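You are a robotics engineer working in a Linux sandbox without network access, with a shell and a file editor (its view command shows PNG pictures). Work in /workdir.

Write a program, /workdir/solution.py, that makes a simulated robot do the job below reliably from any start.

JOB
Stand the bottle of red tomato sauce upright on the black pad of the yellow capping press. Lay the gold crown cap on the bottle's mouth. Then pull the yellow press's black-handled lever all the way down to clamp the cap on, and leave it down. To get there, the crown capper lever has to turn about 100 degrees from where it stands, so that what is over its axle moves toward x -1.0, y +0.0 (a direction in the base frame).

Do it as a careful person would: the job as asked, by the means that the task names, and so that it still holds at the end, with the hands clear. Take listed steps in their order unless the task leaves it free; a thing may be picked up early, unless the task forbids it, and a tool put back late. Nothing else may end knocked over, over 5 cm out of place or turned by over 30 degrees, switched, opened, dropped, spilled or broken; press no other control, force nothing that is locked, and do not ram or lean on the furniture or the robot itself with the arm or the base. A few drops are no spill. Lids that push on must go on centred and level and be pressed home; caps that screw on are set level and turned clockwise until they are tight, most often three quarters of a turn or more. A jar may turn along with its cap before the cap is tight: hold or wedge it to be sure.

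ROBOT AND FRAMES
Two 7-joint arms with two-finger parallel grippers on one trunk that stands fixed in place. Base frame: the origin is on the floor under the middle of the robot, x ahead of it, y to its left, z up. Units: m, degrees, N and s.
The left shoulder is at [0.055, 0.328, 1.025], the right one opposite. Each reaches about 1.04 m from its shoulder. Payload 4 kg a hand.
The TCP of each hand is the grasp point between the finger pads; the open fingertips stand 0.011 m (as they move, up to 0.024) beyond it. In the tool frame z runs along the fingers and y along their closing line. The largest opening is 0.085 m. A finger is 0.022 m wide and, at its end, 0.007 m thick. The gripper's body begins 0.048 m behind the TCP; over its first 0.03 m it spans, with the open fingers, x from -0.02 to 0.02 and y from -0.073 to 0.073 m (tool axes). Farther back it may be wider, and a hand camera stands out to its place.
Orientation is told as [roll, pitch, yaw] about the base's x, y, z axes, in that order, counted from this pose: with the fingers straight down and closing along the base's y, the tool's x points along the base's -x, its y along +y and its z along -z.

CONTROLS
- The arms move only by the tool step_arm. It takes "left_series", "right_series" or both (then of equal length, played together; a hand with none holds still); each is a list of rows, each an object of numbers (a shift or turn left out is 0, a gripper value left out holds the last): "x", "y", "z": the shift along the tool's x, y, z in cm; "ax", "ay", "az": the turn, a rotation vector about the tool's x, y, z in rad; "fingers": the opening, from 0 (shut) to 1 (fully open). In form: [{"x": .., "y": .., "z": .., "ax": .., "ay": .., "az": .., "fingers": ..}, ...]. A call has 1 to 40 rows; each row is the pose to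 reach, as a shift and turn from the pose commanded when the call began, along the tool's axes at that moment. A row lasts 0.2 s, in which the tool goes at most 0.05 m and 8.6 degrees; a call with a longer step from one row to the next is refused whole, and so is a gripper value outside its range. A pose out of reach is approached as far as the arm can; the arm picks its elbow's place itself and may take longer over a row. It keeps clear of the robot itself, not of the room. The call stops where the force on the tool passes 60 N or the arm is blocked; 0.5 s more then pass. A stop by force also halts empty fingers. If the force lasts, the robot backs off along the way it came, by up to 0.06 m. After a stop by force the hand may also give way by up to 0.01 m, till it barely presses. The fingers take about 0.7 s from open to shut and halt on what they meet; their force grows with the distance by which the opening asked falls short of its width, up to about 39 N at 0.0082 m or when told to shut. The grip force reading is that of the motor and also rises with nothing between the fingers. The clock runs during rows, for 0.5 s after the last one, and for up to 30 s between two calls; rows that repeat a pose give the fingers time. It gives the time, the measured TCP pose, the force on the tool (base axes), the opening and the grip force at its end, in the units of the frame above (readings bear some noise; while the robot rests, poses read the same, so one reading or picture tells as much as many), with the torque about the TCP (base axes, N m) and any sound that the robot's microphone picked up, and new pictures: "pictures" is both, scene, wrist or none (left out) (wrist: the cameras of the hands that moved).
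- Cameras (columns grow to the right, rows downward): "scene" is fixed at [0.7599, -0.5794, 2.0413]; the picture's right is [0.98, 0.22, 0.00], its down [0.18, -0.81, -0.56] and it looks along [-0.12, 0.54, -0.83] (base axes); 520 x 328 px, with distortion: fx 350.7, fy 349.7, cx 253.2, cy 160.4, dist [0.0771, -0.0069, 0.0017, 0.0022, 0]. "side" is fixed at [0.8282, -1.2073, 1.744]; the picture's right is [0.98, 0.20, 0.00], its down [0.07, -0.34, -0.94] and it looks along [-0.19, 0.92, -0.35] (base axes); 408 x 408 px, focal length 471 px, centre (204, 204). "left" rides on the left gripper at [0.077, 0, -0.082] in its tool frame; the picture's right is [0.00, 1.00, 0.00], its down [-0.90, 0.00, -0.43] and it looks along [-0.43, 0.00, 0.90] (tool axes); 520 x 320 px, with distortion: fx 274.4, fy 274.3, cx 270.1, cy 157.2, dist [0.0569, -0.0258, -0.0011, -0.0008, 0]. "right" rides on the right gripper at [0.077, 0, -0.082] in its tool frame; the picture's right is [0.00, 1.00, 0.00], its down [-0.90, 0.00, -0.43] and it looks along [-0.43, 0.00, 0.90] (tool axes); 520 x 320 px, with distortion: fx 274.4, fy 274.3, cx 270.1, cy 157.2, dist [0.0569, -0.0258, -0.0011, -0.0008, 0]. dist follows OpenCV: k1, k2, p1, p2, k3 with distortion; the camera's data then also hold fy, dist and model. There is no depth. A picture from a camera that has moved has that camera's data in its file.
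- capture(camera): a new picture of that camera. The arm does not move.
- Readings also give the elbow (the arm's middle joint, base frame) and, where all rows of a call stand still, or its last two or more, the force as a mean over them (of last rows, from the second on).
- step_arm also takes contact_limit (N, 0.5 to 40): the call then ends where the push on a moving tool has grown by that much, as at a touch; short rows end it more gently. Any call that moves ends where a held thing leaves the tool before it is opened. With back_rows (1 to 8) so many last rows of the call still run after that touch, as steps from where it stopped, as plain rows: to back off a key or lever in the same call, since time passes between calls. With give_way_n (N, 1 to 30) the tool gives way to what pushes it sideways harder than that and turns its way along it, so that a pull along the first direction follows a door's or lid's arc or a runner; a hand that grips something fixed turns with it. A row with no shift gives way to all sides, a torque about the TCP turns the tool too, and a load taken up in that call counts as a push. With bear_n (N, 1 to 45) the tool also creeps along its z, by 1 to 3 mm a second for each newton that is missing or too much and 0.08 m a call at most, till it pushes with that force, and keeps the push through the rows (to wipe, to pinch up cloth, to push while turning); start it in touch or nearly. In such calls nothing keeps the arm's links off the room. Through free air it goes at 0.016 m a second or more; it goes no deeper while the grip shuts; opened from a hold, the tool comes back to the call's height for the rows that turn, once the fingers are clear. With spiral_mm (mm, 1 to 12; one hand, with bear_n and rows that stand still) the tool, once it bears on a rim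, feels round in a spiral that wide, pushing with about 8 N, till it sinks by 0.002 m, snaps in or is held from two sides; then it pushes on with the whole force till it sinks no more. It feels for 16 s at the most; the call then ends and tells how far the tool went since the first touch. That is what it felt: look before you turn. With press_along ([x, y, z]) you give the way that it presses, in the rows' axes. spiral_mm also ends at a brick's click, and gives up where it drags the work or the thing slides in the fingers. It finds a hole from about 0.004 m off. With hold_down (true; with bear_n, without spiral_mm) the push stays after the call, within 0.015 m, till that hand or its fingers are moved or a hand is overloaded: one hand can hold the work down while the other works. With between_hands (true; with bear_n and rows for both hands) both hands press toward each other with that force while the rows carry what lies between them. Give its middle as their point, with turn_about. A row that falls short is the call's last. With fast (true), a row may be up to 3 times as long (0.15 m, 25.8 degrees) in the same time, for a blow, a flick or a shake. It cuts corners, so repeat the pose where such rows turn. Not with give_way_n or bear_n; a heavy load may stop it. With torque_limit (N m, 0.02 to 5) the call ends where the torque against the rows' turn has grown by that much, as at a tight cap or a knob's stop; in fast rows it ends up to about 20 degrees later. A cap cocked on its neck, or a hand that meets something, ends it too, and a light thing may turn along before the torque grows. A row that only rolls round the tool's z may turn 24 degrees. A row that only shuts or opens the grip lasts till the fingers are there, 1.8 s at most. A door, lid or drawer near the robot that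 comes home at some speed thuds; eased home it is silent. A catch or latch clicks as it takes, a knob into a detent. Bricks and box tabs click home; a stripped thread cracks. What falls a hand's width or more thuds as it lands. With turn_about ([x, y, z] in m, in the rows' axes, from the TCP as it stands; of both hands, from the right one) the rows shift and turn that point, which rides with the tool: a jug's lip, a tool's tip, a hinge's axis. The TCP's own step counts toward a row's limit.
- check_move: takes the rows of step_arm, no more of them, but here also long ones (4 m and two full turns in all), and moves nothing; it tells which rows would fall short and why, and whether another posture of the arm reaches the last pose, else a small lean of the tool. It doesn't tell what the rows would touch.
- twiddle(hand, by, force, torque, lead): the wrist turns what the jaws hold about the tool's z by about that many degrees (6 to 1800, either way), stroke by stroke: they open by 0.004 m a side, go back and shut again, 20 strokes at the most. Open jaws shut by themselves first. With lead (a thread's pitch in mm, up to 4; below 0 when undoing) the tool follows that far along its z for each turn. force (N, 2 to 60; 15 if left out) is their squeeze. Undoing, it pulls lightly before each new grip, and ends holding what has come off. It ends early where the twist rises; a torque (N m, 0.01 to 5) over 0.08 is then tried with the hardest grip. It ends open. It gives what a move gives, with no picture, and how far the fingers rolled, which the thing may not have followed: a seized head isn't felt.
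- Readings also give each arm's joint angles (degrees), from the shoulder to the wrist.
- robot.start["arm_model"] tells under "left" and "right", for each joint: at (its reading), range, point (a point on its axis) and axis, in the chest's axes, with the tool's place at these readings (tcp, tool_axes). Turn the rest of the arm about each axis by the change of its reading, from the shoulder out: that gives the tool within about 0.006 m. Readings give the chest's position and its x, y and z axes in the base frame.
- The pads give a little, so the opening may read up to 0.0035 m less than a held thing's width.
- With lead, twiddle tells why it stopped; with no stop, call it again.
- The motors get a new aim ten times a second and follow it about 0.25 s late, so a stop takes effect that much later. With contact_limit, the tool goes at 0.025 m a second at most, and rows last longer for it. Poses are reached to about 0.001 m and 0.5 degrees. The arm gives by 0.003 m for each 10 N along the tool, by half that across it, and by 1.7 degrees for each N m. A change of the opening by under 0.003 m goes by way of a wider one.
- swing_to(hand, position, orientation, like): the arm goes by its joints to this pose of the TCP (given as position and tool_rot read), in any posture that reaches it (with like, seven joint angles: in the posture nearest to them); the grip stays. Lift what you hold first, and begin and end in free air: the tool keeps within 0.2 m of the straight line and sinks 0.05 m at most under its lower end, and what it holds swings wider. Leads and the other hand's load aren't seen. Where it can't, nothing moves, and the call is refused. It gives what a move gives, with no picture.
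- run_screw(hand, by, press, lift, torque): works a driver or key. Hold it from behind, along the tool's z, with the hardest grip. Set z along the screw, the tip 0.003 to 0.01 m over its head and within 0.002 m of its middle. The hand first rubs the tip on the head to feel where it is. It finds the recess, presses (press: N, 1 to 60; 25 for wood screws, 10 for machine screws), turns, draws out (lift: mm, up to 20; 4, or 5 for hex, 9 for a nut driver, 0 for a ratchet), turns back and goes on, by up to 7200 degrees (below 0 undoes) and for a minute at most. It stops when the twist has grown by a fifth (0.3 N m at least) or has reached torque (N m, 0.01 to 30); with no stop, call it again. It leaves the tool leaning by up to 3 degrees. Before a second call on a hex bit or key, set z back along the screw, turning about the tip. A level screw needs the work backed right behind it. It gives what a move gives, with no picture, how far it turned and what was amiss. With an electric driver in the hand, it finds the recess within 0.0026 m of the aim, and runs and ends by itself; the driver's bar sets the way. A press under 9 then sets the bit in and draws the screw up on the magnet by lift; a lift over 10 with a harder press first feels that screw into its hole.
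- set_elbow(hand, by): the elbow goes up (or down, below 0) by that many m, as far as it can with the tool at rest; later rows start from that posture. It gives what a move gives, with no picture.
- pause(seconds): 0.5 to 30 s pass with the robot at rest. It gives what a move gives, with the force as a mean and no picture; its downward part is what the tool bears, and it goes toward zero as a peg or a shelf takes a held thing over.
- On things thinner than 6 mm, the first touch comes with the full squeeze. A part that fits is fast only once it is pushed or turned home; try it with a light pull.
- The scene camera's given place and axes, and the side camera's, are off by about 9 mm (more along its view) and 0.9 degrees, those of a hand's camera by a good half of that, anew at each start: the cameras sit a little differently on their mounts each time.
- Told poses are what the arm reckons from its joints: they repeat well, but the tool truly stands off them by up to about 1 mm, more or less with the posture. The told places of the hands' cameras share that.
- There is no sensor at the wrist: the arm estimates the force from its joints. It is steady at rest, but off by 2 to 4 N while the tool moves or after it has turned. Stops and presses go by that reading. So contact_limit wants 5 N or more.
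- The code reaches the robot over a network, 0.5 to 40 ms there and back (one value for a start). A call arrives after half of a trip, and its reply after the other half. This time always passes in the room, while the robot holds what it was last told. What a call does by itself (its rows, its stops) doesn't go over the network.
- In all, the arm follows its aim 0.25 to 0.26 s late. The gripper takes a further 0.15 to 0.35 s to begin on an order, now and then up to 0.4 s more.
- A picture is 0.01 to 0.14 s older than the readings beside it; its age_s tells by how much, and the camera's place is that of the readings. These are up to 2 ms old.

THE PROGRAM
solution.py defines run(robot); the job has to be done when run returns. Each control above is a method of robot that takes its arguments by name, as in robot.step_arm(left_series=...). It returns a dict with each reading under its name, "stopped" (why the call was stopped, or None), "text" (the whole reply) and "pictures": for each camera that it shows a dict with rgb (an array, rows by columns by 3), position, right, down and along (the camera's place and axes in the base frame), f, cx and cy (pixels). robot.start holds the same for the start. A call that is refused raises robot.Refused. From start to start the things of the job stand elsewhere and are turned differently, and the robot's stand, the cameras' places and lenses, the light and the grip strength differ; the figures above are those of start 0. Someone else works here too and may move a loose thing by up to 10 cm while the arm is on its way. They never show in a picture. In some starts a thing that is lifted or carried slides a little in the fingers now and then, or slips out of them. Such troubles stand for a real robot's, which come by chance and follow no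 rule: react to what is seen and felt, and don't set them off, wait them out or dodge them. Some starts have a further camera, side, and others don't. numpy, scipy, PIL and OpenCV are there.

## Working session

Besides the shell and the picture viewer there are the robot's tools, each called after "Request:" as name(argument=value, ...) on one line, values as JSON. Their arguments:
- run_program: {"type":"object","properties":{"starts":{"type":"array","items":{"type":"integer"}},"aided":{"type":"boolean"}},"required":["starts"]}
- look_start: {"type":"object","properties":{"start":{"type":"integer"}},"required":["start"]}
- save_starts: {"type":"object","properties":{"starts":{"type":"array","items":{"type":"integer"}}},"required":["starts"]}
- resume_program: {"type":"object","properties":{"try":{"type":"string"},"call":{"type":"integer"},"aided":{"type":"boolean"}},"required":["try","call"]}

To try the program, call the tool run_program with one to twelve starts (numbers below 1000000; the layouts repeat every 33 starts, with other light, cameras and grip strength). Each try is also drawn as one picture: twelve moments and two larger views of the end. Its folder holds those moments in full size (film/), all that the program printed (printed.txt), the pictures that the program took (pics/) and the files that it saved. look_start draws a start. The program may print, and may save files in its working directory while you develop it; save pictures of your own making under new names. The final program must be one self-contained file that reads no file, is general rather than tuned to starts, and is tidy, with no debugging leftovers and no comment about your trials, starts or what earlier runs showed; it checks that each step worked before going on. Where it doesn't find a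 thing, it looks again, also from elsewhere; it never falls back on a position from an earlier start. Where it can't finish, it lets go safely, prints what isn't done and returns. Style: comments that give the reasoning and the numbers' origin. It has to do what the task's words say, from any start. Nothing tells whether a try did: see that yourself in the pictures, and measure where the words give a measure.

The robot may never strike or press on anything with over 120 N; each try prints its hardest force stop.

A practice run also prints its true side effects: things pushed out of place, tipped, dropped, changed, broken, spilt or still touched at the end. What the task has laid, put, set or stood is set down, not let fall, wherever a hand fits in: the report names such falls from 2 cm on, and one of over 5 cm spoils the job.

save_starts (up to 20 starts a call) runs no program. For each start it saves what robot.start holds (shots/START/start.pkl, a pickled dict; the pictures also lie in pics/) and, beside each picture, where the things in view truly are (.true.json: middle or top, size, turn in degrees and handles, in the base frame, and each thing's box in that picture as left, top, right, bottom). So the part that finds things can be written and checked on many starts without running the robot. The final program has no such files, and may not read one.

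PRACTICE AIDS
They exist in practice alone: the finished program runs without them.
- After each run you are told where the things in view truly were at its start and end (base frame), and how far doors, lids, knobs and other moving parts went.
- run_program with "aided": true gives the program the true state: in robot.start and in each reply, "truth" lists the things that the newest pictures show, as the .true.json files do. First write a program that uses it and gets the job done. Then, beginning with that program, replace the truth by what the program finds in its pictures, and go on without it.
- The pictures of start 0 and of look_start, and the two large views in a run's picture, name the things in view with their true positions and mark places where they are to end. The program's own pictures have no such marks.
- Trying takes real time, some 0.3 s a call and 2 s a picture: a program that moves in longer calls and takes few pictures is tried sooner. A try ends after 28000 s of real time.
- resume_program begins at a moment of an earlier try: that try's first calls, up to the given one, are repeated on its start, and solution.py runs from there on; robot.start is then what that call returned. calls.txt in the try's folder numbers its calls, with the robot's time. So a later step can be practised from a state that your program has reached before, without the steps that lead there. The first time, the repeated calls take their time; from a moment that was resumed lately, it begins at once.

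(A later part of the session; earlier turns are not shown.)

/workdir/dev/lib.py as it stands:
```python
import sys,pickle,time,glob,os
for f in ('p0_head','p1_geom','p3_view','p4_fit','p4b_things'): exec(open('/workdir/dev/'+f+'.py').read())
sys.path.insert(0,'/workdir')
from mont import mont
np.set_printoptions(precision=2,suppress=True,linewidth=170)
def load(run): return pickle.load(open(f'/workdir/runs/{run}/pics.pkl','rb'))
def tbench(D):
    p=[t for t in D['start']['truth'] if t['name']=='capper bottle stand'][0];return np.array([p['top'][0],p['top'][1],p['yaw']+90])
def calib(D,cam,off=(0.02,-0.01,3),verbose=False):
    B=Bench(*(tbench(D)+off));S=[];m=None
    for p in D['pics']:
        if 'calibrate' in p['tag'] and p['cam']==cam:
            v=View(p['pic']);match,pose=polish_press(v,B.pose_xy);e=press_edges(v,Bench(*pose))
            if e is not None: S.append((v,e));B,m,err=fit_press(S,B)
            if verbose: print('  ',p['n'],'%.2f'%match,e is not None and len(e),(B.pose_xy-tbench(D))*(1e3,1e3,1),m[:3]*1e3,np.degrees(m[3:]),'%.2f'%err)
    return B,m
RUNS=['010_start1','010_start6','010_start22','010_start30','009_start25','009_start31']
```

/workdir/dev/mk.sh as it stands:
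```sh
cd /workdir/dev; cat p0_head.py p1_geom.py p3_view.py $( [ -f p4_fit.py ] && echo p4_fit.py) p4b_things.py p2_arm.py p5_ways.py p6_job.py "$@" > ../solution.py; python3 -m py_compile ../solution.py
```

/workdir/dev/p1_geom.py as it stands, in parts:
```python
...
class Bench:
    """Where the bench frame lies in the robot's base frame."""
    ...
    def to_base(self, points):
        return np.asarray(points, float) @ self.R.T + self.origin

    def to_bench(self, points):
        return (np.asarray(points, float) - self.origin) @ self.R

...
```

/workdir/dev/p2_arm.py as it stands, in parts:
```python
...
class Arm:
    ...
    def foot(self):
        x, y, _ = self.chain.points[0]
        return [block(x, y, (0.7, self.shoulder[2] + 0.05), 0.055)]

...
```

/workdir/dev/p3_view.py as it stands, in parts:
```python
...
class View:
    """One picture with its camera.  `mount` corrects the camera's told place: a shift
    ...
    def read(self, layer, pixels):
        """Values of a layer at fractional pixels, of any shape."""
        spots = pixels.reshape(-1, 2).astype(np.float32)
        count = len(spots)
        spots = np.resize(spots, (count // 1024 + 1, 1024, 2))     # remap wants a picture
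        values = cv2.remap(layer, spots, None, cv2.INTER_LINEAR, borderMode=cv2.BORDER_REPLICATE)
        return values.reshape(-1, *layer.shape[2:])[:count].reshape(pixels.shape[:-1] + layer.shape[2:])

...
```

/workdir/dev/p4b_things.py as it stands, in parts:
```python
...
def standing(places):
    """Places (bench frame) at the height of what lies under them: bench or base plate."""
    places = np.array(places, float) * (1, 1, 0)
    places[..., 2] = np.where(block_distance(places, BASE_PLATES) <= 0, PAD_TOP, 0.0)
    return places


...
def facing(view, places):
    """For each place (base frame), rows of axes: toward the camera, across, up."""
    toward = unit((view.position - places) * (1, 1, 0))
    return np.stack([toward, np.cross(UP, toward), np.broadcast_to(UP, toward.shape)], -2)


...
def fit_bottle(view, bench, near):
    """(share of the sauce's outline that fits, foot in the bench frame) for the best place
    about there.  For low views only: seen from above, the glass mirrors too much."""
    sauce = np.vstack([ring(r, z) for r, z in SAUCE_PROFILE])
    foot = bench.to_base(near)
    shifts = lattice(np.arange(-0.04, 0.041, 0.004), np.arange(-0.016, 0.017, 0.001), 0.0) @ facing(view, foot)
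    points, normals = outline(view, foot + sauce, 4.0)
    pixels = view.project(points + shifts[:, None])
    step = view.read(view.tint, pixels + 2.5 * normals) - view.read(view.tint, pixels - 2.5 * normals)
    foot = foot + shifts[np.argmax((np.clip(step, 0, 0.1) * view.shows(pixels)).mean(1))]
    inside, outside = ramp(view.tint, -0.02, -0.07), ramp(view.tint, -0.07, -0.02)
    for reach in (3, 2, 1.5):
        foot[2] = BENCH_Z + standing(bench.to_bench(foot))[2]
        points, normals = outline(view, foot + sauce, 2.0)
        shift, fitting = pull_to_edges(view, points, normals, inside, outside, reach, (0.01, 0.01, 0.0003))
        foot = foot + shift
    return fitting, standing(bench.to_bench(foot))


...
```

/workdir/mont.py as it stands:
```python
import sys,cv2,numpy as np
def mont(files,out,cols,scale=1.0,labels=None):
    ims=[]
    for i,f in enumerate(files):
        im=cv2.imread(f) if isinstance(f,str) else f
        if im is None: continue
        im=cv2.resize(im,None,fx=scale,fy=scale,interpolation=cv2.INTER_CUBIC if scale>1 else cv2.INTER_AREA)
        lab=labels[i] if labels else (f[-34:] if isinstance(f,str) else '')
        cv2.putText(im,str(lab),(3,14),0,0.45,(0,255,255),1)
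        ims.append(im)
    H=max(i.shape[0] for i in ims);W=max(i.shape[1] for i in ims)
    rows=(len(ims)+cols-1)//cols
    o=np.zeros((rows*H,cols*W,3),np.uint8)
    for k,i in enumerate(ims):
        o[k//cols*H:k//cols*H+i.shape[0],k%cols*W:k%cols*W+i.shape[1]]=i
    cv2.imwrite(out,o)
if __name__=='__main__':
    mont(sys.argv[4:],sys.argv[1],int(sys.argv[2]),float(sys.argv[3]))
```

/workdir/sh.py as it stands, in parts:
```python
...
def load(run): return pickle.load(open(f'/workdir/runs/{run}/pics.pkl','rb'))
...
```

View /workdir/start0/pics/000_side.png

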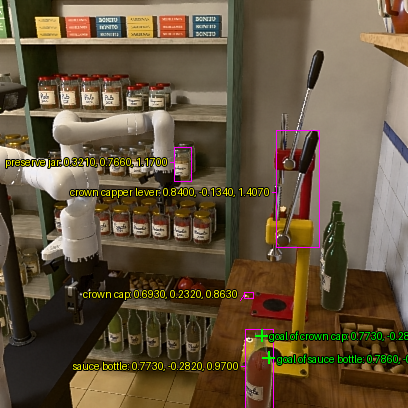

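```bash
cd /workdir; ls; ls runs; ls runs/011_start0; cat sh.py; cat dev/k2.py dev/b3.py; cat dev/dev_tol.py; python3 - <<E
import pickle
D=pickle.load(open('runs/011_start0/pics.pkl','rb'))
for t in D['start']['truth']: print(t)
for p in D['pics']: print(p['n'],p['tag'],p['cam'],p['width'])
E
```

```text
__pycache__
dev
mont.py
pics
runs
sh.py
shots
solution.py
start0
summ.py
v
003_start0
004_start0
005_start0
006_start0
006_start18
006_start5
007_start0
008_start18
008_start20
009_start25
009_start31
010_start1
010_start22
010_start30
010_start6
011_start0
011_start1
011_start18
011_start20
011_start5
011_start6
012_start5
013_start5
calls.txt
film
film.png
pics
pics.pkl
printed.txt
solution.py
import pickle,sys,cv2,re
from mont import mont
def load(run): return pickle.load(open(f'/workdir/runs/{run}/pics.pkl','rb'))
if __name__=='__main__':
    pat,cols,scale=sys.argv[1],int(sys.argv[2]),float(sys.argv[3]);ims=[];labs=[]
    for run in sys.argv[4:]:
        for p in load(run)['pics']:
            if re.search(pat,'%s %s #%d;'%(p['tag'],p['cam'],p['n'])):
                im=p['pic']['rgb'][...,::-1].copy()
                if p['pic']['down'][2]>0.3: im=cv2.rotate(im,cv2.ROTATE_180)
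                ims.append(im);labs.append('%s #%d %s'%(run[9:],p['n'],p['tag'].replace('/look','')[-30:]))
    mont(ims,'/workdir/v/a.png',cols,scale,labs)
from lib import *
rng=np.random.default_rng(0)
for r in sys.argv[1:]:
    D=load(r);TB=Bench(*tbench(D));C={};out=[]
    for p in D['pics']:
        if p['cam'] in('left','right') and 'crown cap' in p['truth'] and ('cap' in p['tag'] or 'calib' in p['tag']):
            if p['cam'] not in C: C[p['cam']]=calib(D,p['cam'])
            B,m=C[p['cam']];v=View(p['pic'],m);f=TB.to_bench(p['truth']['crown cap']['centre'])-0.003*UP
            ax=facing(v,B.to_base(f))@B.R;t=time.process_time()
            if not v.shows(v.project(B.to_base(f)),10): continue
            if 'calib' in p['tag']:
                bot=standing(TB.to_bench(p['truth']['sauce bottle']['centre'])) if 'sauce bottle' in p['truth'] else None
                sc,e,fl=spot_cap(v,B,FURNITURE+(bottle_blocks(bot) if bot is not None and bot[2]>0 else []));e=f*0 if e is None else e
                out.append('%d SPOT d%.2f %.2f %s %s'%(p['n'],np.linalg.norm(v.position-B.to_base(f)),sc,'FLIP' if fl else '',(ax@(e-f)*1e3).round(1)))
            else:
                near=f+np.r_[rng.uniform(-.006,.006,2),0];sc,e=fit_cap(v,B,near);s2=fit_cap(v,B,near,True)[0];w=max(fit_cap(v,B,f+ax[1]*o)[0] for o in(-.045,.045))
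                out.append('%d d%.2f %.2f(f%.2f w%.2f) %s'%(p['n'],np.linalg.norm(v.position-B.to_base(f)),sc,s2,w,(ax@(e-f)*1e3).round(1)))
    print(r,[(c,((b.pose_xy-TB.pose_xy)*(1e3,1e3,1)).round(1).tolist()) for c,(b,m) in C.items()]);print('   '+' | '.join(out))
from lib import *
rng=np.random.default_rng(0)
for r in (sys.argv[1:] or RUNS[:4]):
    D=load(r);TB=Bench(*tbench(D));C={};out=[]
    for p in D['pics']:
        if p['cam'] in('left','right') and 'sauce bottle' in p['truth'] and 'stand_b' in p['tag'] and p['n']<70:
            if p['cam'] not in C: C[p['cam']]=calib(D,p['cam'])
            B,m=C[p['cam']];v=View(p['pic'],m);f=standing(TB.to_bench(p['truth']['sauce bottle']['centre']))
            sc,e=fit_bottle(v,B,f+np.r_[rng.uniform(-.011,.011,2),0]);ax=facing(v,B.to_base(f))@B.R
            wrong=max(fit_bottle(v,B,f+ax[1]*o)[0] for o in(-.06,-.03,.03,.06))
            out.append('%d d%.2f %.2f(%.2f) %s'%(p['n'],np.linalg.norm(v.position-B.to_base(f)),sc,wrong,(ax@(e-f)*1e3)[:2].round(1)))
    print(r,[(c,((b.pose_xy-TB.pose_xy)*(1e3,1e3,1)).round(1).tolist()) for c,(b,m) in C.items()]);print('   '+' | '.join(out))
def tb(self,name,dz):
    t=LOG.truth[name];q=LOG.truth['capper bottle stand'];p=Bench(q['top'][0],q['top'][1],q['yaw']+90).to_bench(t['centre'])-dz*UP
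    if t.get('tilt',0)>3: print('   TILT',name,t['tilt'],p)
    p[2]=min((0,PAD_TOP,PAD_TOP+BOTTLE_H),key=lambda z:abs(z-p[2]));return p
OFFS={}
def stand_bottle(self):
    global ON_PAD
    key=tuple(LOG.truth['capper bottle stand']['top'][:2]);self.off=np.array(OFFS[key])*1e-3;print('offsets',self.off)
    self.search_bottle()
    arm,stations=self.begin_work(lambda: bottle_ways(self.bench,self.bottle),self.room(bottle=False),MAX_OPENING,0.004)
    shift=self.approach(arm,stations[:3],self.bottle,self.measure_bottle)
    o=self.bench.R@np.r_[self.off[:2],0]
    stations=stations[:6]+[(p+o,R) for p,R in stations[6:]]
    self.carry_bottle(arm,stations,shift)
Job.stand_bottle=stand_bottle
def lay_cap(self):
    for _ in range(4):
        if self.cap is None: self.search_cap()
        if self.cap[2]>0.1: return
        mouth=self.bottle+BOTTLE_H*UP
        direct=self.rank(cap_ways(self.bench,self.cap,mouth),self.cap_room(),CAP_OPENING,self.arms,0.002)
        if not direct and self.slide_cap(): continue
        arm,stations=self.begin_work(lambda: cap_ways(self.bench,self.cap,mouth),self.cap_room(),CAP_OPENING,0.002)
        if self.take_cap(arm,stations) and self.carry_cap(arm,stations[4:7]):
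            self.put_cap_on(arm,stations[6],(stations[7][0]+self.bench.R@np.r_[self.off[2:],0],stations[7][1]))
Job.lay_cap=lay_cap
OFFS[(0.786, -0.09)]=(0, 0, 0, 4)
OFFS[(0.81, -0.089)]=(0, 0, -7, 0)
OFFS[(0.786, 0.11)]=(0, 5, 0, 0)
OFFS[(0.56, -0.686)]=(-9, 0, 0, 0)
OFFS[(0.736, -0.04)]=(0, -3, 0, -3)
OFFS[(0.686, 0.56)]=(0, 0, 0, 10)
{'name': 'sauce bottle', 'centre': [0.773, -0.282, 0.97], 'size': [0.062, 0.062, 0.22], 'yaw': -47.0, 'tilt': 0, 'foot_top_z': [0.86, 1.08]}
{'name': 'capper bottle stand', 'top': [0.786, -0.09, 0.87], 'size': [0.07, 0.07], 'yaw': -90.0}
{'name': 'crown cap', 'centre': [0.693, 0.232, 0.863], 'size': [0.032, 0.03, 0.006], 'yaw': 123.0, 'tilt': 0, 'foot_top_z': [0.86, 0.866]}
{'name': 'first sauce bottle mouth', 'top': [0.773, -0.282, 1.08], 'size': [0.028, 0.028], 'yaw': -47.0}
{'name': 'crown capper lever', 'centre': [0.84, -0.134, 1.407], 'handles': [[0.854, -0.134, 1.477]], 'moves': 'turns', 'axis': [0.0, -1.0, 0.0], 'pivot': [0.808, -0.134, 1.252], 'now': 0.0, 'shut_open': [0.0, 105.0]}
{'name': 'preserve jar', 'centre': [0.321, 0.766, 1.17], 'size': [0.084, 0.084, 0.14], 'yaw': 2.0, 'tilt': 0, 'foot_top_z': [1.1, 1.24]}
3 find_press/w/calibrate/look right 0.0851
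7 find_press/w/calibrate/look right 0.0851
12 find_press/w/calibrate/look right 0.0851
17 find_press/w/calibrate/look right 0.0851
18 stand_bottle/sb/refresh scene None
19 stand_bottle/sb/refresh side None
25 stand_bottle/approach/look right 0.0851
27 stand_bottle/approach/look right 0.0851
29 stand_bottle/approach/look right 0.0851
43 stand_bottle/carry_bottle/look right 0.0851
44 lay_cap/sc/refresh scene None
45 lay_cap/sc/refresh side None
49 lay_cap/take_cap/approach/look right 0.0445
51 lay_cap/take_cap/approach/look right 0.0445
53 lay_cap/take_cap/approach/look right 0.0445
56 lay_cap/take_cap/look right 0.0307
61 lay_cap/put_cap_on/look right 0.0304
63 lay_cap/put_cap_on/look right 0.0304
65 lay_cap/put_cap_on/look right 0.0304
67 lay_cap/put_cap_on/look right 0.0445
70 lay_cap/put_cap_on/look right 0.0445
75 w/pull_lever/look right 0.0704
81 w/pull_lever/look right 0.0448
86 w/pull_lever/look right 0.0448
147 w/pull_lever/look right 0.0701
```

```bash
cd /workdir; python3 sh.py 'right #' 4 0.75 011_start0; cat mont.py; cat runs/011_start0/printed.txt | head -40
```

```text
import sys,cv2,numpy as np
def mont(files,out,cols,scale=1.0,labels=None):
    ims=[]
    for i,f in enumerate(files):
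        im=cv2.imread(f) if isinstance(f,str) else f
        if im is None: continue
        im=cv2.resize(im,None,fx=scale,fy=scale,interpolation=cv2.INTER_CUBIC if scale>1 else cv2.INTER_AREA)
        lab=labels[i] if labels else (f[-34:] if isinstance(f,str) else '')
        cv2.putText(im,str(lab),(3,14),0,0.45,(0,255,255),1)
        ims.append(im)
    H=max(i.shape[0] for i in ims);W=max(i.shape[1] for i in ims)
    rows=(len(ims)+cols-1)//cols
    o=np.zeros((rows*H,cols*W,3),np.uint8)
    for k,i in enumerate(ims):
        o[k//cols*H:k//cols*H+i.shape[0],k%cols*W:k%cols*W+i.shape[1]]=i
    cv2.imwrite(out,o)
if __name__=='__main__':
    mont(sys.argv[4:],sys.argv[1],int(sys.argv[2]),float(sys.argv[3]))
#17 t=24 calibrate -> None (0.8s)
offsets [0.    0.    0.    0.004]
bottle [-0.013 -0.192  0.   ]
#24 t=36 begin_work -> right (2.2s)
#25 t=36 measure_bottle -> [-0.013 -0.192  0.   ] (0.0s)
#27 t=38 measure_bottle -> [-0.013 -0.192  0.   ] (0.0s)
#29 t=40 measure_bottle -> [-0.013 -0.192  0.   ] (0.0s)
   force [-3.2 -1.  -0.8] 0.0851
   force [-3.6 -1.1 -7. ] 0.0605
   force [-0.7 -0.5 -5.7] 0.0605
   STOP #39 t=56 stand_bottle/carry_bottle/set_down/shift stopped in row 10 (right hand): the force on the tool changed by as much as was asked; the commanded pose now  [[-0.3, -0.6, -2.6]]
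   STOP #40 t=57 stand_bottle/carry_bottle/set_down/shift stopped in row 3 (right hand): the force on the tool changed by as much as was asked; the commanded pose now l [[0.4, 0.4, -1.5]]
#43 t=60 measure_bottle -> [ 0.003 -0.002  0.01 ] (0.0s)
cap [-0.093  0.322  0.   ]
#48 t=68 begin_work -> right (0.7s)
#49 t=68 measure_cap -> [-0.093  0.322  0.   ] (0.0s)
#51 t=70 measure_cap -> [-0.093  0.322  0.   ] (0.0s)
#53 t=72 measure_cap -> [-0.093  0.322  0.   ] (0.0s)
#70 t=91 measure_cap -> [0.003 0.002 0.23 ] (0.0s)
96:-0 96:-0 97:1 98:0 99:2 99:5 100:9 101:14 102:19 102:22 103:1 104:1 105:1 105:1 106:5 107:10 108:14 108:18 109:23 110:27    STOP #130 t=158 w/pull_lever stopped in row 1 (right hand): the held thing left the tool; the commanded pose is now the measured one [[1.8, 0.2, -0.3]]
111:-2 111:-1 112:0 113:-0 114:-1 114:-1 115:-2 #147 t=175 pull_lever -> None (0.4s)
pull 0 (90, 75) 1 [43.6, 82.9, 97.9]
```

View /workdir/v/a.png

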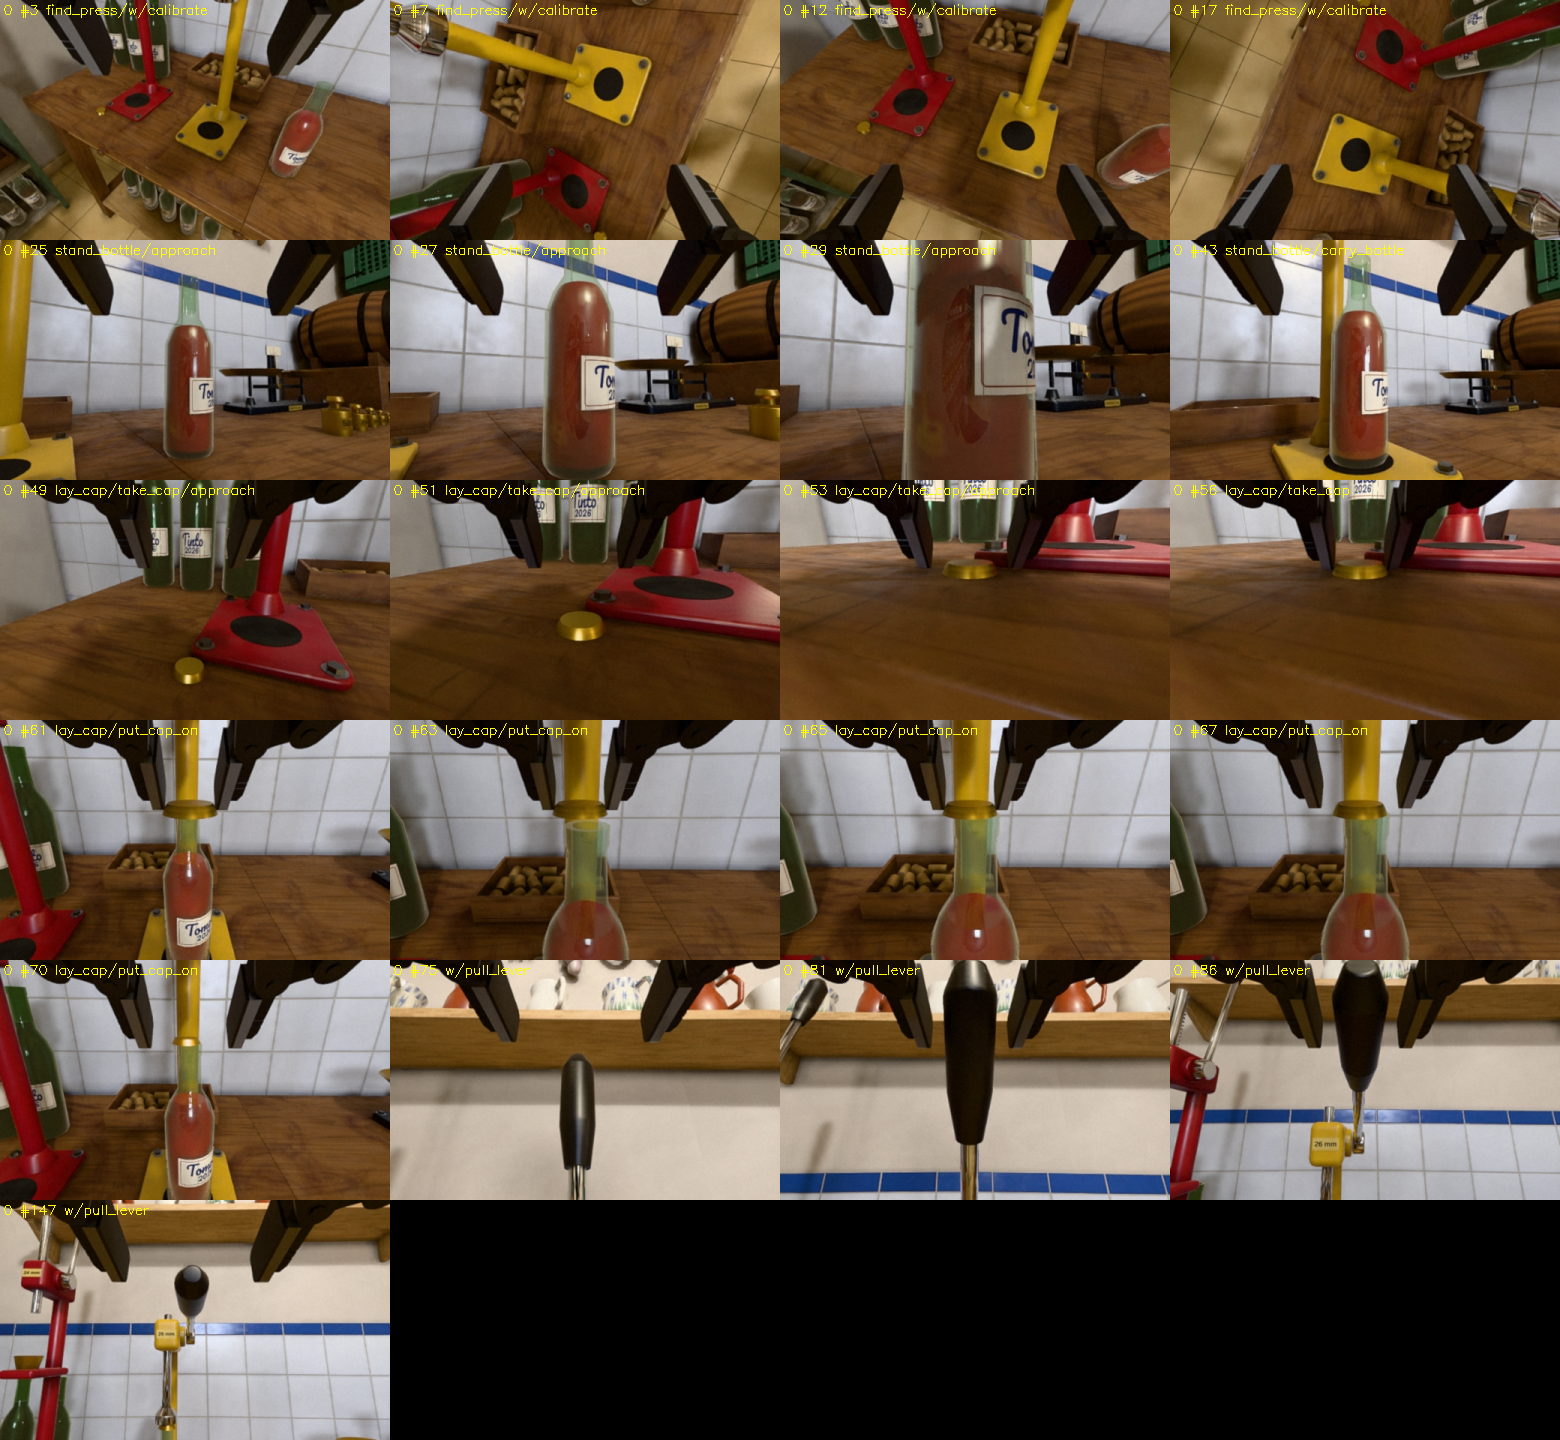

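```bash
cd /workdir/dev; python3 k2.py 010_start1 010_start6 010_start30 011_start0 011_start1 011_start5 011_start6 011_start18 011_start20; python3 - <<E
import json,glob
print({t['now'] for f in glob.glob('/workdir/shots/*/pics/*.true.json') for t in (lambda j: j if isinstance(j,list) else j.get('things',[]))(json.load(open(f))) if 'now' in t})
E
sed -n 70,90p /workdir/runs/011_start0/calls.txt | cut -c1-200
```

```text
010_start1 [('right', [0.3, -0.0, 0.1]), ('left', [0.1, 0.6, -0.1])]
   3 SPOT d0.74 0.64  [315.8 276.6   9.7] | 7 SPOT d0.65 0.68  [320.  267.7   9.8] | 12 SPOT d0.57 0.72  [0.9 0.6 0.1] | 20 SPOT d0.56 0.77  [0.3 0.2 0.1] | 62 SPOT d0.33 0.68 FLIP [ -4.6 240.2   9.7] | 66 SPOT d0.33 0.72  [1.7 0.7 0.7] | 70 SPOT d0.38 0.73  [145.  309.9   9.9] | 79 d0.21 0.79(f0.45 w0.20) [ 2.7 -0.5 -0.1] | 81 d0.14 0.80(f0.42 w0.18) [ 2.  -0.8 -0.2] | 83 d0.12 0.79(f0.35 w0.19) [ 2.4 -0.7 -1. ] | 86 d0.12 0.85(f0.33 w0.26) [ 2.9 -0.5 -0.5] | 91 d0.12 0.84(f0.36 w0.10) [ 0.5 -1.1 -0.8] | 93 d0.12 0.66(f0.36 w0.14) [ 0.3 -1.7 -0.6] | 95 d0.12 0.75(f0.39 w0.17) [ 0.8 -1.9 -0.5] | 97 d0.12 0.79(f0.49 w0.12) [ 0.4 -1.8 -1. ] | 100 d0.23 0.45(f0.25 w0.14) [ 0.1 -1.5 -1.6]
010_start6 [('right', [0.0, 1.0, 0.1])]
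   3 SPOT d0.46 0.78  [ 0.7 -0.1 -0.1] | 6 SPOT d0.41 0.65  [-2.1 -0.3 -0.4] | 14 SPOT d0.42 0.65  [-2.9  0.  -0.4] | 21 SPOT d0.41 0.71  [-224.5   24.6    9.6] | 52 d0.21 0.81(f0.64 w0.16) [1.5 0.2 0.7] | 54 d0.14 0.87(f0.49 w0.18) [ 1.3 -0.1  0.2] | 56 d0.13 0.82(f0.52 w0.29) [ 1.5 -0.3 -0.3] | 59 d0.13 0.86(f0.57 w0.30) [3.  0.1 0.1] | 68 d0.21 0.81(f0.57 w0.19) [ 0.2  0.4 -0. ] | 70 d0.14 0.86(f0.51 w0.20) [0.7 0.3 0.1] | 72 d0.13 0.74(f0.42 w0.23) [ 2.   0.4 -0.1] | 75 d0.13 0.81(f0.47 w0.29) [ 2.5 -0.7  0.2] | 80 d0.13 0.79(f0.64 w0.09) [-0.7 -0.4 -0.6] | 82 d0.13 0.72(f0.44 w0.15) [1.3 0.9 0.3] | 84 d0.13 0.73(f0.61 w0.15) [1.4 0.5 0.6] | 86 d0.13 0.73(f0.48 w0.11) [0.7 0.3 0. ] | 89 d0.24 0.56(f0.36 w0.09) [-4.3 -0.2 -1.3]
010_start30 [('right', [0.4, -1.6, -0.1])]
   5 SPOT d0.61 0.71 FLIP [183.3  52.1   9.9] | 8 SPOT d0.48 0.58  [ 61.9 176.    9.8] | 13 SPOT d0.48 0.59  [ 66.5 173.2   9.8] | 20 SPOT d0.56 0.61 FLIP [195.1  14.7   9.9]
011_start0 [('right', [-0.6, -0.2, 0.0])]
   3 SPOT d0.68 0.70  [218.5 160.9   9.5] | 12 SPOT d0.53 0.62  [343.2 161.1   9.6] | 49 d0.20 0.73(f0.43 w0.17) [ 0.4  0.3 -0.3] | 51 d0.13 0.84(f0.28 w0.14) [ 1.1  0.4 -0.2] | 53 d0.12 0.83(f0.39 w0.24) [ 1.4  0.5 -0.8] | 56 d0.12 0.79(f0.45 w0.30) [ 1.3  0.3 -0.8] | 61 d0.12 0.70(f0.49 w0.07) [ 0.5  0.7 -1.4] | 63 d0.12 0.51(f0.41 w0.13) [ 1.1  0.1 -0.3] | 65 d0.12 0.60(f0.37 w0.12) [-0.1  0.4 -0.7] | 67 d0.12 0.78(f0.43 w0.15) [-0.9  0.4 -0.9] | 70 d0.23 0.41(f0.22 w0.08) [-0.7  0.4 -1. ]
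011_start1 [('right', [0.2, -0.0, 0.1]), ('left', [0.6, -0.7, -0.1])]
   3 SPOT d0.74 0.67  [314.  277.1   9.6] | 7 SPOT d0.65 0.63  [ 0.3  1.6 -0.1] | 12 SPOT d0.57 0.77 FLIP [ 191.7  315.  -139. ] | 20 SPOT d0.56 0.74  [0.4 0.6 0.1] | 63 SPOT d0.45 0.74  [138.8 196.9   9.4] | 72 SPOT d0.39 0.76  [ 41.1 263.8 -35. ] | 80 d0.20 0.82(f0.52 w0.11) [ 3.1  1.2 -2.3] | 82 d0.13 0.84(f0.31 w0.18) [ 2.8  0.8 -2.9] | 84 d0.12 0.83(f0.40 w0.21) [ 3.3  0.7 -2.8] | 87 d0.12 0.85(f0.36 w0.27) [ 3.6  0.7 -2.9] | 92 d0.12 0.84(f0.50 w0.09) [ 1.9  0.7 -2.7] | 94 d0.12 0.69(f0.24 w0.14) [ 1.8 -0.1 -2.7] | 96 d0.12 0.77(f0.39 w0.16) [ 2.3 -0.4 -3.1] | 98 d0.12 0.83(f0.38 w0.15) [ 1.3 -0.5 -3.5] | 101 d0.22 0.44(f-0.07 w0.14) [ 1.7 -0.1 -3.7]
011_start5 [('left', [2.0, -0.8, -0.2])]
   3 SPOT d0.67 0.73 FLIP [142.7 112.7  10. ] | 7 SPOT d0.53 0.69  [168.6 -44.8   9.8] | 11 SPOT d0.52 0.56  [128.8 103.9   9.9] | 17 SPOT d0.53 0.68 FLIP [161.6  79.9  10. ] | 54 d0.21 0.69(f0.49 w0.61) [ 1.1 -0.8  0.7] | 56 d0.14 0.86(f0.32 w0.37) [ 0.9 -1.  -0.3] | 58 d0.13 0.76(f0.34 w0.29) [ 2.4 -0.6 -0.1] | 61 d0.13 0.69(f0.32 w0.27) [ 3.1 -0.6  0.3] | 66 d0.13 0.66(f0.50 w0.11) [ 2.1 -0.1 -0.5] | 68 d0.13 0.57(f0.38 w0.10) [ 1.7  0.2 -0. ] | 70 d0.13 0.61(f0.50 w0.11) [ 1.5 -0.6  0. ] | 72 d0.13 0.77(f0.39 w0.10) [ 0.4 -0.6 -0.4] | 75 d0.24 0.46(f0.26 w-0.02) [-1.3  0.  -0.5]
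011_start6 [('right', [0.1, 1.2, -0.1])]
   3 SPOT d0.46 0.80  [ 0.5 -0.3 -0.2] | 6 SPOT d0.41 0.70  [-3.1 -0.1 -0.3] | 12 SPOT d0.39 0.73  [   1.5 -135.9    9.7] | 15 SPOT d0.41 0.72  [-221.5   30.5    9.5] | 48 d0.21 0.78(f0.61 w0.14) [ 0.1  0.8 -0.4] | 50 d0.14 0.90(f0.46 w0.19) [1.2 0.8 0.4] | 52 d0.13 0.81(f0.51 w0.24) [2.4 1.  0.1] | 55 d0.13 0.84(f0.53 w0.29) [3.2 1.1 0.2] | 60 d0.13 0.68(f0.40 w0.10) [-0.8  1.6 -0.5] | 62 d0.13 0.65(f0.47 w0.15) [1.7 1.5 0.1] | 64 d0.13 0.65(f0.54 w0.14) [ 0.5  1.  -0. ] | 66 d0.13 0.74(f0.53 w0.09) [ 0.4  0.8 -0.2] | 69 d0.24 0.57(f0.36 w0.12) [-4.1  0.1 -1. ]
011_start18 [('right', [0.2, -0.1, -0.0]), ('left', [-0.7, -0.4, 0.0])]
   4 SPOT d0.62 0.86  [126.9 229.2   9.8] | 8 SPOT d0.51 0.70 FLIP [ 0.9 -1.3 -0.3] | 11 SPOT d0.43 0.81  [-166.2   60.3    8.8] | 19 SPOT d0.59 0.76  [168.2 200.6   9.8] | 64 SPOT d0.44 0.76 FLIP [ 24.9 123.7  10. ] | 67 SPOT d0.47 0.64 FLIP [81.1 97.6  9.9] | 73 SPOT d0.46 0.81 FLIP [ 39.3 114.8   9.9] | 76 SPOT d0.46 0.80  [ 97.2 208.5   9.7] | 80 d0.22 0.33(f0.23 w0.15) [ 1.9  0.6 -0.5] | 82 d0.15 0.19(f0.10 w0.13) [ 0.3  0.2 -1.5] | 84 d0.14 0.23(f0.18 w0.17) [-17.8  -7.3   2.9] | 87 d0.14 0.11(f0.22 w0.22) [18.4  0.1  2.5] | 92 d0.14 0.68(f0.55 w0.04) [ 3.5  0.2 -0.5] | 94 d0.14 0.66(f0.51 w0.08) [ 3.4 -0.  -0.9] | 96 d0.14 0.66(f0.51 w0.08) [ 3.1  0.2 -0.8] | 98 d0.14 0.86(f0.42 w0.09) [ 2.1  0.1 -1.1] | 101 d0.25 0.63(f0.40 w-0.00) [-1.4  0.1 -1.4]
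011_start20 [('left', [-1.2, -1.6, -0.0])]
   3 SPOT d0.56 0.71  [76.1 53.3  9.8] | 6 SPOT d0.48 0.70  [ 93.  210.5   9.7] | 13 SPOT d0.48 0.65  [ 88.3 211.9   9.7] | 17 SPOT d0.46 0.77  [75.  53.7  9.8] | 50 d0.21 0.62(f0.45 w0.16) [ 0.5 -0.5  0.3] | 52 d0.14 0.74(f0.36 w0.16) [ 0.5 -0.1 -0.5] | 54 d0.12 0.77(f0.47 w0.25) [ 0.9 -0.3 -0.6] | 57 d0.12 0.78(f0.39 w0.18) [ 1.3 -0.4 -0.5] | 62 d0.12 0.81(f0.54 w0.08) [-0.3 -0.5 -0.7] | 64 d0.12 0.77(f0.38 w0.12) [-0.2 -0.3 -0.4] | 66 d0.12 0.78(f0.42 w0.10) [-0.2  0.3 -0.7] | 68 d0.12 0.82(f0.42 w0.10) [-0.8  0.2 -1.1] | 71 d0.24 0.51(f0.22 w0.11) [-3.3 -0.6 -2. ]
{0.0}
70 90.7 s capture
71 92.5 s swing_to
72 93.8 s swing_to
73 96.3 s swing_to
74 97.6 s step_arm
75 97.7 s capture
76 99.3 s step_arm
77 101.1 s step_arm
78 105.2 s step_arm
79 106.3 s pause
80 108.0 s step_arm
81 108.0 s capture
82 109.4 s step_arm
83 113.1 s step_arm
84 114.2 s pause
85 116.3 s step_arm
86 116.4 s capture
87 117.9 s step_arm
88 119.0 s pause
89 121.5 s step_arm
90 122.2 s step_arm
```

```bash
cd /workdir/dev; cat > b5.py <<'E'
from lib import *
import re
src=open('p4b_things.py').read()
rng=np.random.default_rng(0)
data=[]
for r in ['010_start1','010_start6','010_start22','010_start30','011_start0','011_start1','011_start5','011_start6','011_start18','011_start20']:
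    D=load(r);TB=Bench(*tbench(D));C={}
    for p in D['pics']:
        if p['cam'] in('left','right') and 'sauce bottle' in p['truth'] and ('stand_b' in p['tag'] or 'put_cap' in p['tag']):
            if p['cam'] not in C: C[p['cam']]=calib(D,p['cam'])
            B,m=C[p['cam']];v=View(p['pic'],m);f=standing(TB.to_bench(p['truth']['sauce bottle']['centre']))
            d=np.linalg.norm((v.position-B.to_base(f))[:2])
            if d>0.16: data.append((r,p['n'],p['tag'],v,B,f,d,f+np.r_[rng.uniform(-.008,.008,2),0]))
res={}
for sp in ('0.0003','0.001','0.003'):
    exec(src.replace('(0.01, 0.01, 0.0003)','(0.01, 0.01, %s)'%sp).replace("        foot[2] = BENCH_Z + standing(bench.to_bench(foot))[2]\n","        foot[2] = BENCH_Z + standing(bench.to_bench(foot))[2] if reach==3 or %s<0.0005 else foot[2]\n"%sp))
    res[sp]=[]
    for r,n,tag,v,B,f,d,near in data:
        sc,e=fit_bottle(v,B,near);ax=facing(v,B.to_base(f))@B.R
        res[sp].append(np.r_[sc,(ax@(e-f)*1e3)[:2]])
for i,(r,n,tag,v,B,f,d,near) in enumerate(data):
    print(r[4:],n,tag.split('/')[-2][:7],'%.2f'%d,*[res[s][i] for s in res])
E
python3 b5.py
```

```text
start1 29 approac 0.27 [ 0.8  -0.08  0.05] [ 0.8  -0.05  0.05] [ 0.8  -0.06  0.05]
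start1 31 approac 0.19 [0.67 0.62 0.65] [0.65 0.59 0.65] [0.65 0.6  0.64]
start1 47 carry_b 0.23 [ 0.86 -0.5  -0.06] [ 0.86 -0.51 -0.06] [ 0.86 -0.51 -0.06]
start1 91 put_cap 0.23 [ 0.38 16.87 -1.58] [ 0.4  14.45 -1.72] [ 0.33 12.79 -1.24]
start1 100 put_cap 0.23 [ 0.42 13.71 -1.84] [ 0.46 14.74 -1.89] [ 0.48 14.97 -2.31]
start6 29 approac 0.28 [0.81 1.09 0.36] [0.8  0.99 0.37] [0.8  1.   0.37]
start6 31 approac 0.20 [0.67 0.62 0.12] [0.68 0.64 0.12] [0.67 0.67 0.12]
start6 47 carry_b 0.24 [ 0.74 -1.48 -0.1 ] [ 0.72 -1.4  -0.08] [ 0.72 -1.41 -0.08]
start6 80 put_cap 0.24 [0.47 2.33 0.12] [0.47 2.6  0.13] [0.44 3.65 0.17]
start6 89 put_cap 0.24 [ 0.48 -0.29 -0.15] [ 0.53  1.29 -0.05] [0.55 2.06 0.04]
start22 23 approac 0.27 [0.73 0.49 0.92] [0.73 0.48 0.92] [0.73 0.5  0.91]
start22 25 approac 0.19 [0.76 0.48 0.58] [0.76 0.49 0.58] [0.76 0.49 0.58]
start22 45 carry_b 0.23 [0.74 0.06 0.59] [0.74 0.12 0.59] [0.74 0.12 0.59]
start22 50 approac 0.27 [ 0.79 -0.35  0.23] [ 0.78 -0.33  0.23] [ 0.78 -0.33  0.23]
start22 52 approac 0.19 [0.74 0.28 0.2 ] [0.77 0.27 0.2 ] [0.77 0.27 0.2 ]
start22 68 carry_b 0.23 [ 0.81 -0.59  0.97] [ 0.81 -0.56  1.  ] [ 0.8  -0.56  1.  ]
start30 27 approac 0.26 [ 0.81  2.17 -0.29] [ 0.79  2.25 -0.28] [ 0.79  2.24 -0.28]
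start30 29 approac 0.18 [ 0.71  1.84 -0.48] [ 0.72  1.94 -0.48] [ 0.72  1.93 -0.48]
start30 45 carry_b 0.22 [ 0.73  0.53 -0.18] [ 0.72  0.56 -0.18] [ 0.72  0.56 -0.19]
start30 49 approac 0.26 [ 0.65  0.78 -1.02] [ 0.67  0.75 -1.02] [ 0.67  0.76 -1.02]
start30 51 approac 0.18 [ 0.66  0.74 -0.24] [ 0.67  0.79 -0.24] [ 0.67  0.77 -0.24]
start30 67 carry_b 0.22 [ 0.62  0.79 -1.47] [ 0.63  0.8  -1.47] [ 0.63  0.79 -1.47]
start30 70 approac 0.26 [ 0.62  0.62 -1.43] [ 0.6   0.65 -1.43] [ 0.6   0.65 -1.44]
start30 72 approac 0.18 [ 0.67  0.13 -1.1 ] [ 0.67  0.34 -1.1 ] [ 0.67  0.36 -1.1 ]
start30 88 carry_b 0.22 [ 0.63  1.01 -0.95] [ 0.62  1.03 -0.94] [ 0.62  1.03 -0.94]
start30 91 approac 0.26 [ 0.65  0.77 -0.93] [ 0.64  0.82 -0.95] [ 0.64  0.82 -0.95]
start30 93 approac 0.18 [ 0.66  0.4  -0.66] [ 0.66  0.6  -0.67] [ 0.66  0.51 -0.67]
start30 109 carry_b 0.22 [ 0.63  0.65 -0.51] [ 0.63  0.66 -0.48] [ 0.62  0.67 -0.48]
start30 112 approac 0.26 [ 0.66 -0.05 -0.63] [ 0.69 -0.06 -0.62] [ 0.69 -0.06 -0.62]
start30 114 approac 0.18 [ 0.64 -0.5  -0.56] [ 0.64 -0.52 -0.55] [ 0.64 -0.56 -0.56]
start30 130 carry_b 0.22 [ 0.62  0.76 -0.92] [ 0.62  0.77 -0.88] [ 0.62  0.77 -0.89]
start30 133 approac 0.26 [ 0.63  0.61 -0.62] [ 0.63  0.62 -0.62] [ 0.63  0.61 -0.62]
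start30 135 approac 0.18 [ 0.65 -0.04 -0.59] [ 0.64  0.13 -0.58] [ 0.64  0.16 -0.57]
start30 151 carry_b 0.22 [ 0.64  0.55 -0.98] [ 0.64  0.55 -1.  ] [ 0.64  0.55 -0.99]
start30 154 approac 0.26 [ 0.62  0.13 -0.88] [ 0.63  0.16 -0.87] [ 0.63  0.17 -0.88]
start30 156 approac 0.18 [ 0.64 -1.02 -0.74] [ 0.64 -0.96 -0.74] [ 0.64 -0.95 -0.74]
start30 172 carry_b 0.22 [ 0.59  0.88 -1.11] [ 0.61  0.89 -1.09] [ 0.61  0.88 -1.09]
start0 25 approac 0.26 [ 0.69 -0.1   0.51] [ 0.7  -0.12  0.49] [ 0.69 -0.11  0.5 ]
start0 27 approac 0.18 [ 0.53 -0.39  0.58] [ 0.55 -0.45  0.58] [ 0.54 -0.38  0.56]
start0 43 carry_b 0.23 [ 0.64 -1.06  0.72] [ 0.64 -1.05  0.72] [ 0.64 -1.06  0.73]
start0 61 put_cap 0.23 [ 0.35 23.59  0.43] [ 0.43 18.2   1.22] [ 0.45 18.1   1.26]
start0 70 put_cap 0.23 [ 0.33 23.15  0.53] [ 0.45 19.45  1.07] [ 0.44 19.54  1.08]
start1 29 approac 0.26 [ 0.84 -0.61  0.2 ] [ 0.83 -0.63  0.21] [ 0.84 -0.68  0.22]
start1 31 approac 0.18 [0.61 0.04 0.44] [0.61 0.04 0.43] [0.61 0.04 0.43]
start1 47 carry_b 0.22 [ 0.78 -0.49 -0.6 ] [ 0.78 -0.44 -0.6 ] [ 0.78 -0.44 -0.6 ]
start1 92 put_cap 0.23 [ 0.42 19.32 -0.63] [ 0.37 18.66 -0.84] [ 0.46 28.01  0.37]
start1 101 put_cap 0.23 [ 0.5  21.12  0.27] [ 0.51 15.29 -1.  ] [ 0.5  14.85 -0.95]
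start5 26 approac 0.28 [0.52 4.24 0.62] [0.54 0.59 0.53] [0.55 2.28 0.7 ]
start5 28 approac 0.19 [ 0.46 -1.35  0.25] [ 0.5  -1.45  0.23] [ 0.49 -1.46  0.23]
start5 44 carry_b 0.24 [ 0.57 -1.87  1.43] [ 0.58 -1.86  1.41] [ 0.59 -1.89  1.43]
start5 66 put_cap 0.24 [ 0.43  0.72 -1.27] [ 0.36  2.54 -0.96] [ 0.34  4.9  -1.02]
start5 75 put_cap 0.24 [ 0.36  3.51 -1.29] [ 0.39  0.93 -1.28] [ 0.35  4.68 -1.46]
start6 22 approac 0.28 [ 0.82 -0.25  0.41] [ 0.83 -0.3   0.4 ] [ 0.83 -0.31  0.4 ]
start6 24 approac 0.20 [ 0.72 -0.09  0.61] [ 0.72 -0.1   0.6 ] [ 0.71 -0.1   0.6 ]
start6 40 carry_b 0.24 [ 0.79 -1.1   0.26] [ 0.8  -1.07  0.25] [ 0.8  -1.07  0.25]
start6 60 put_cap 0.24 [ 0.44 -0.7   0.16] [0.47 3.32 0.51] [0.48 4.23 0.59]
start6 69 put_cap 0.24 [ 0.45 -0.74 -0.38] [ 0.48  0.98 -0.21] [ 0.47  1.66 -0.16]
start18 29 approac 0.27 [0.69 0.66 0.66] [0.68 0.52 0.66] [0.68 0.47 0.66]
start18 31 approac 0.19 [0.49 0.17 0.82] [0.49 0.2  0.83] [0.5  0.2  0.82]
start18 51 carry_b 0.23 [ 0.62 -3.36  0.33] [ 0.62 -3.41  0.32] [ 0.62 -3.35  0.33]
start18 92 put_cap 0.24 [ 0.38 13.91  0.16] [ 0.39 13.    0.28] [ 0.36 13.12  0.27]
start18 101 put_cap 0.24 [ 0.41 -9.79  3.79] [ 0.41 -9.41  3.97] [ 0.42 -8.81  4.02]
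start20 24 approac 0.27 [ 0.58 -0.36 -0.59] [ 0.58 -0.33 -0.6 ] [ 0.59 -0.36 -0.61]
start20 26 approac 0.19 [ 0.44  0.47 -0.97] [ 0.43  0.9  -1.06] [ 0.42  0.93 -1.06]
start20 42 carry_b 0.23 [ 0.48 -0.32 -1.32] [ 0.46 -0.35 -1.31] [ 0.48 -0.33 -1.31]
start20 62 put_cap 0.23 [ 0.45 17.09 -0.3 ] [ 0.47 17.66  0.01] [ 0.44 17.06  0.09]
start20 71 put_cap 0.23 [ 0.43 17.63 -0.96] [ 0.47 19.45 -0.85] [ 0.46 20.22 -0.89]
```

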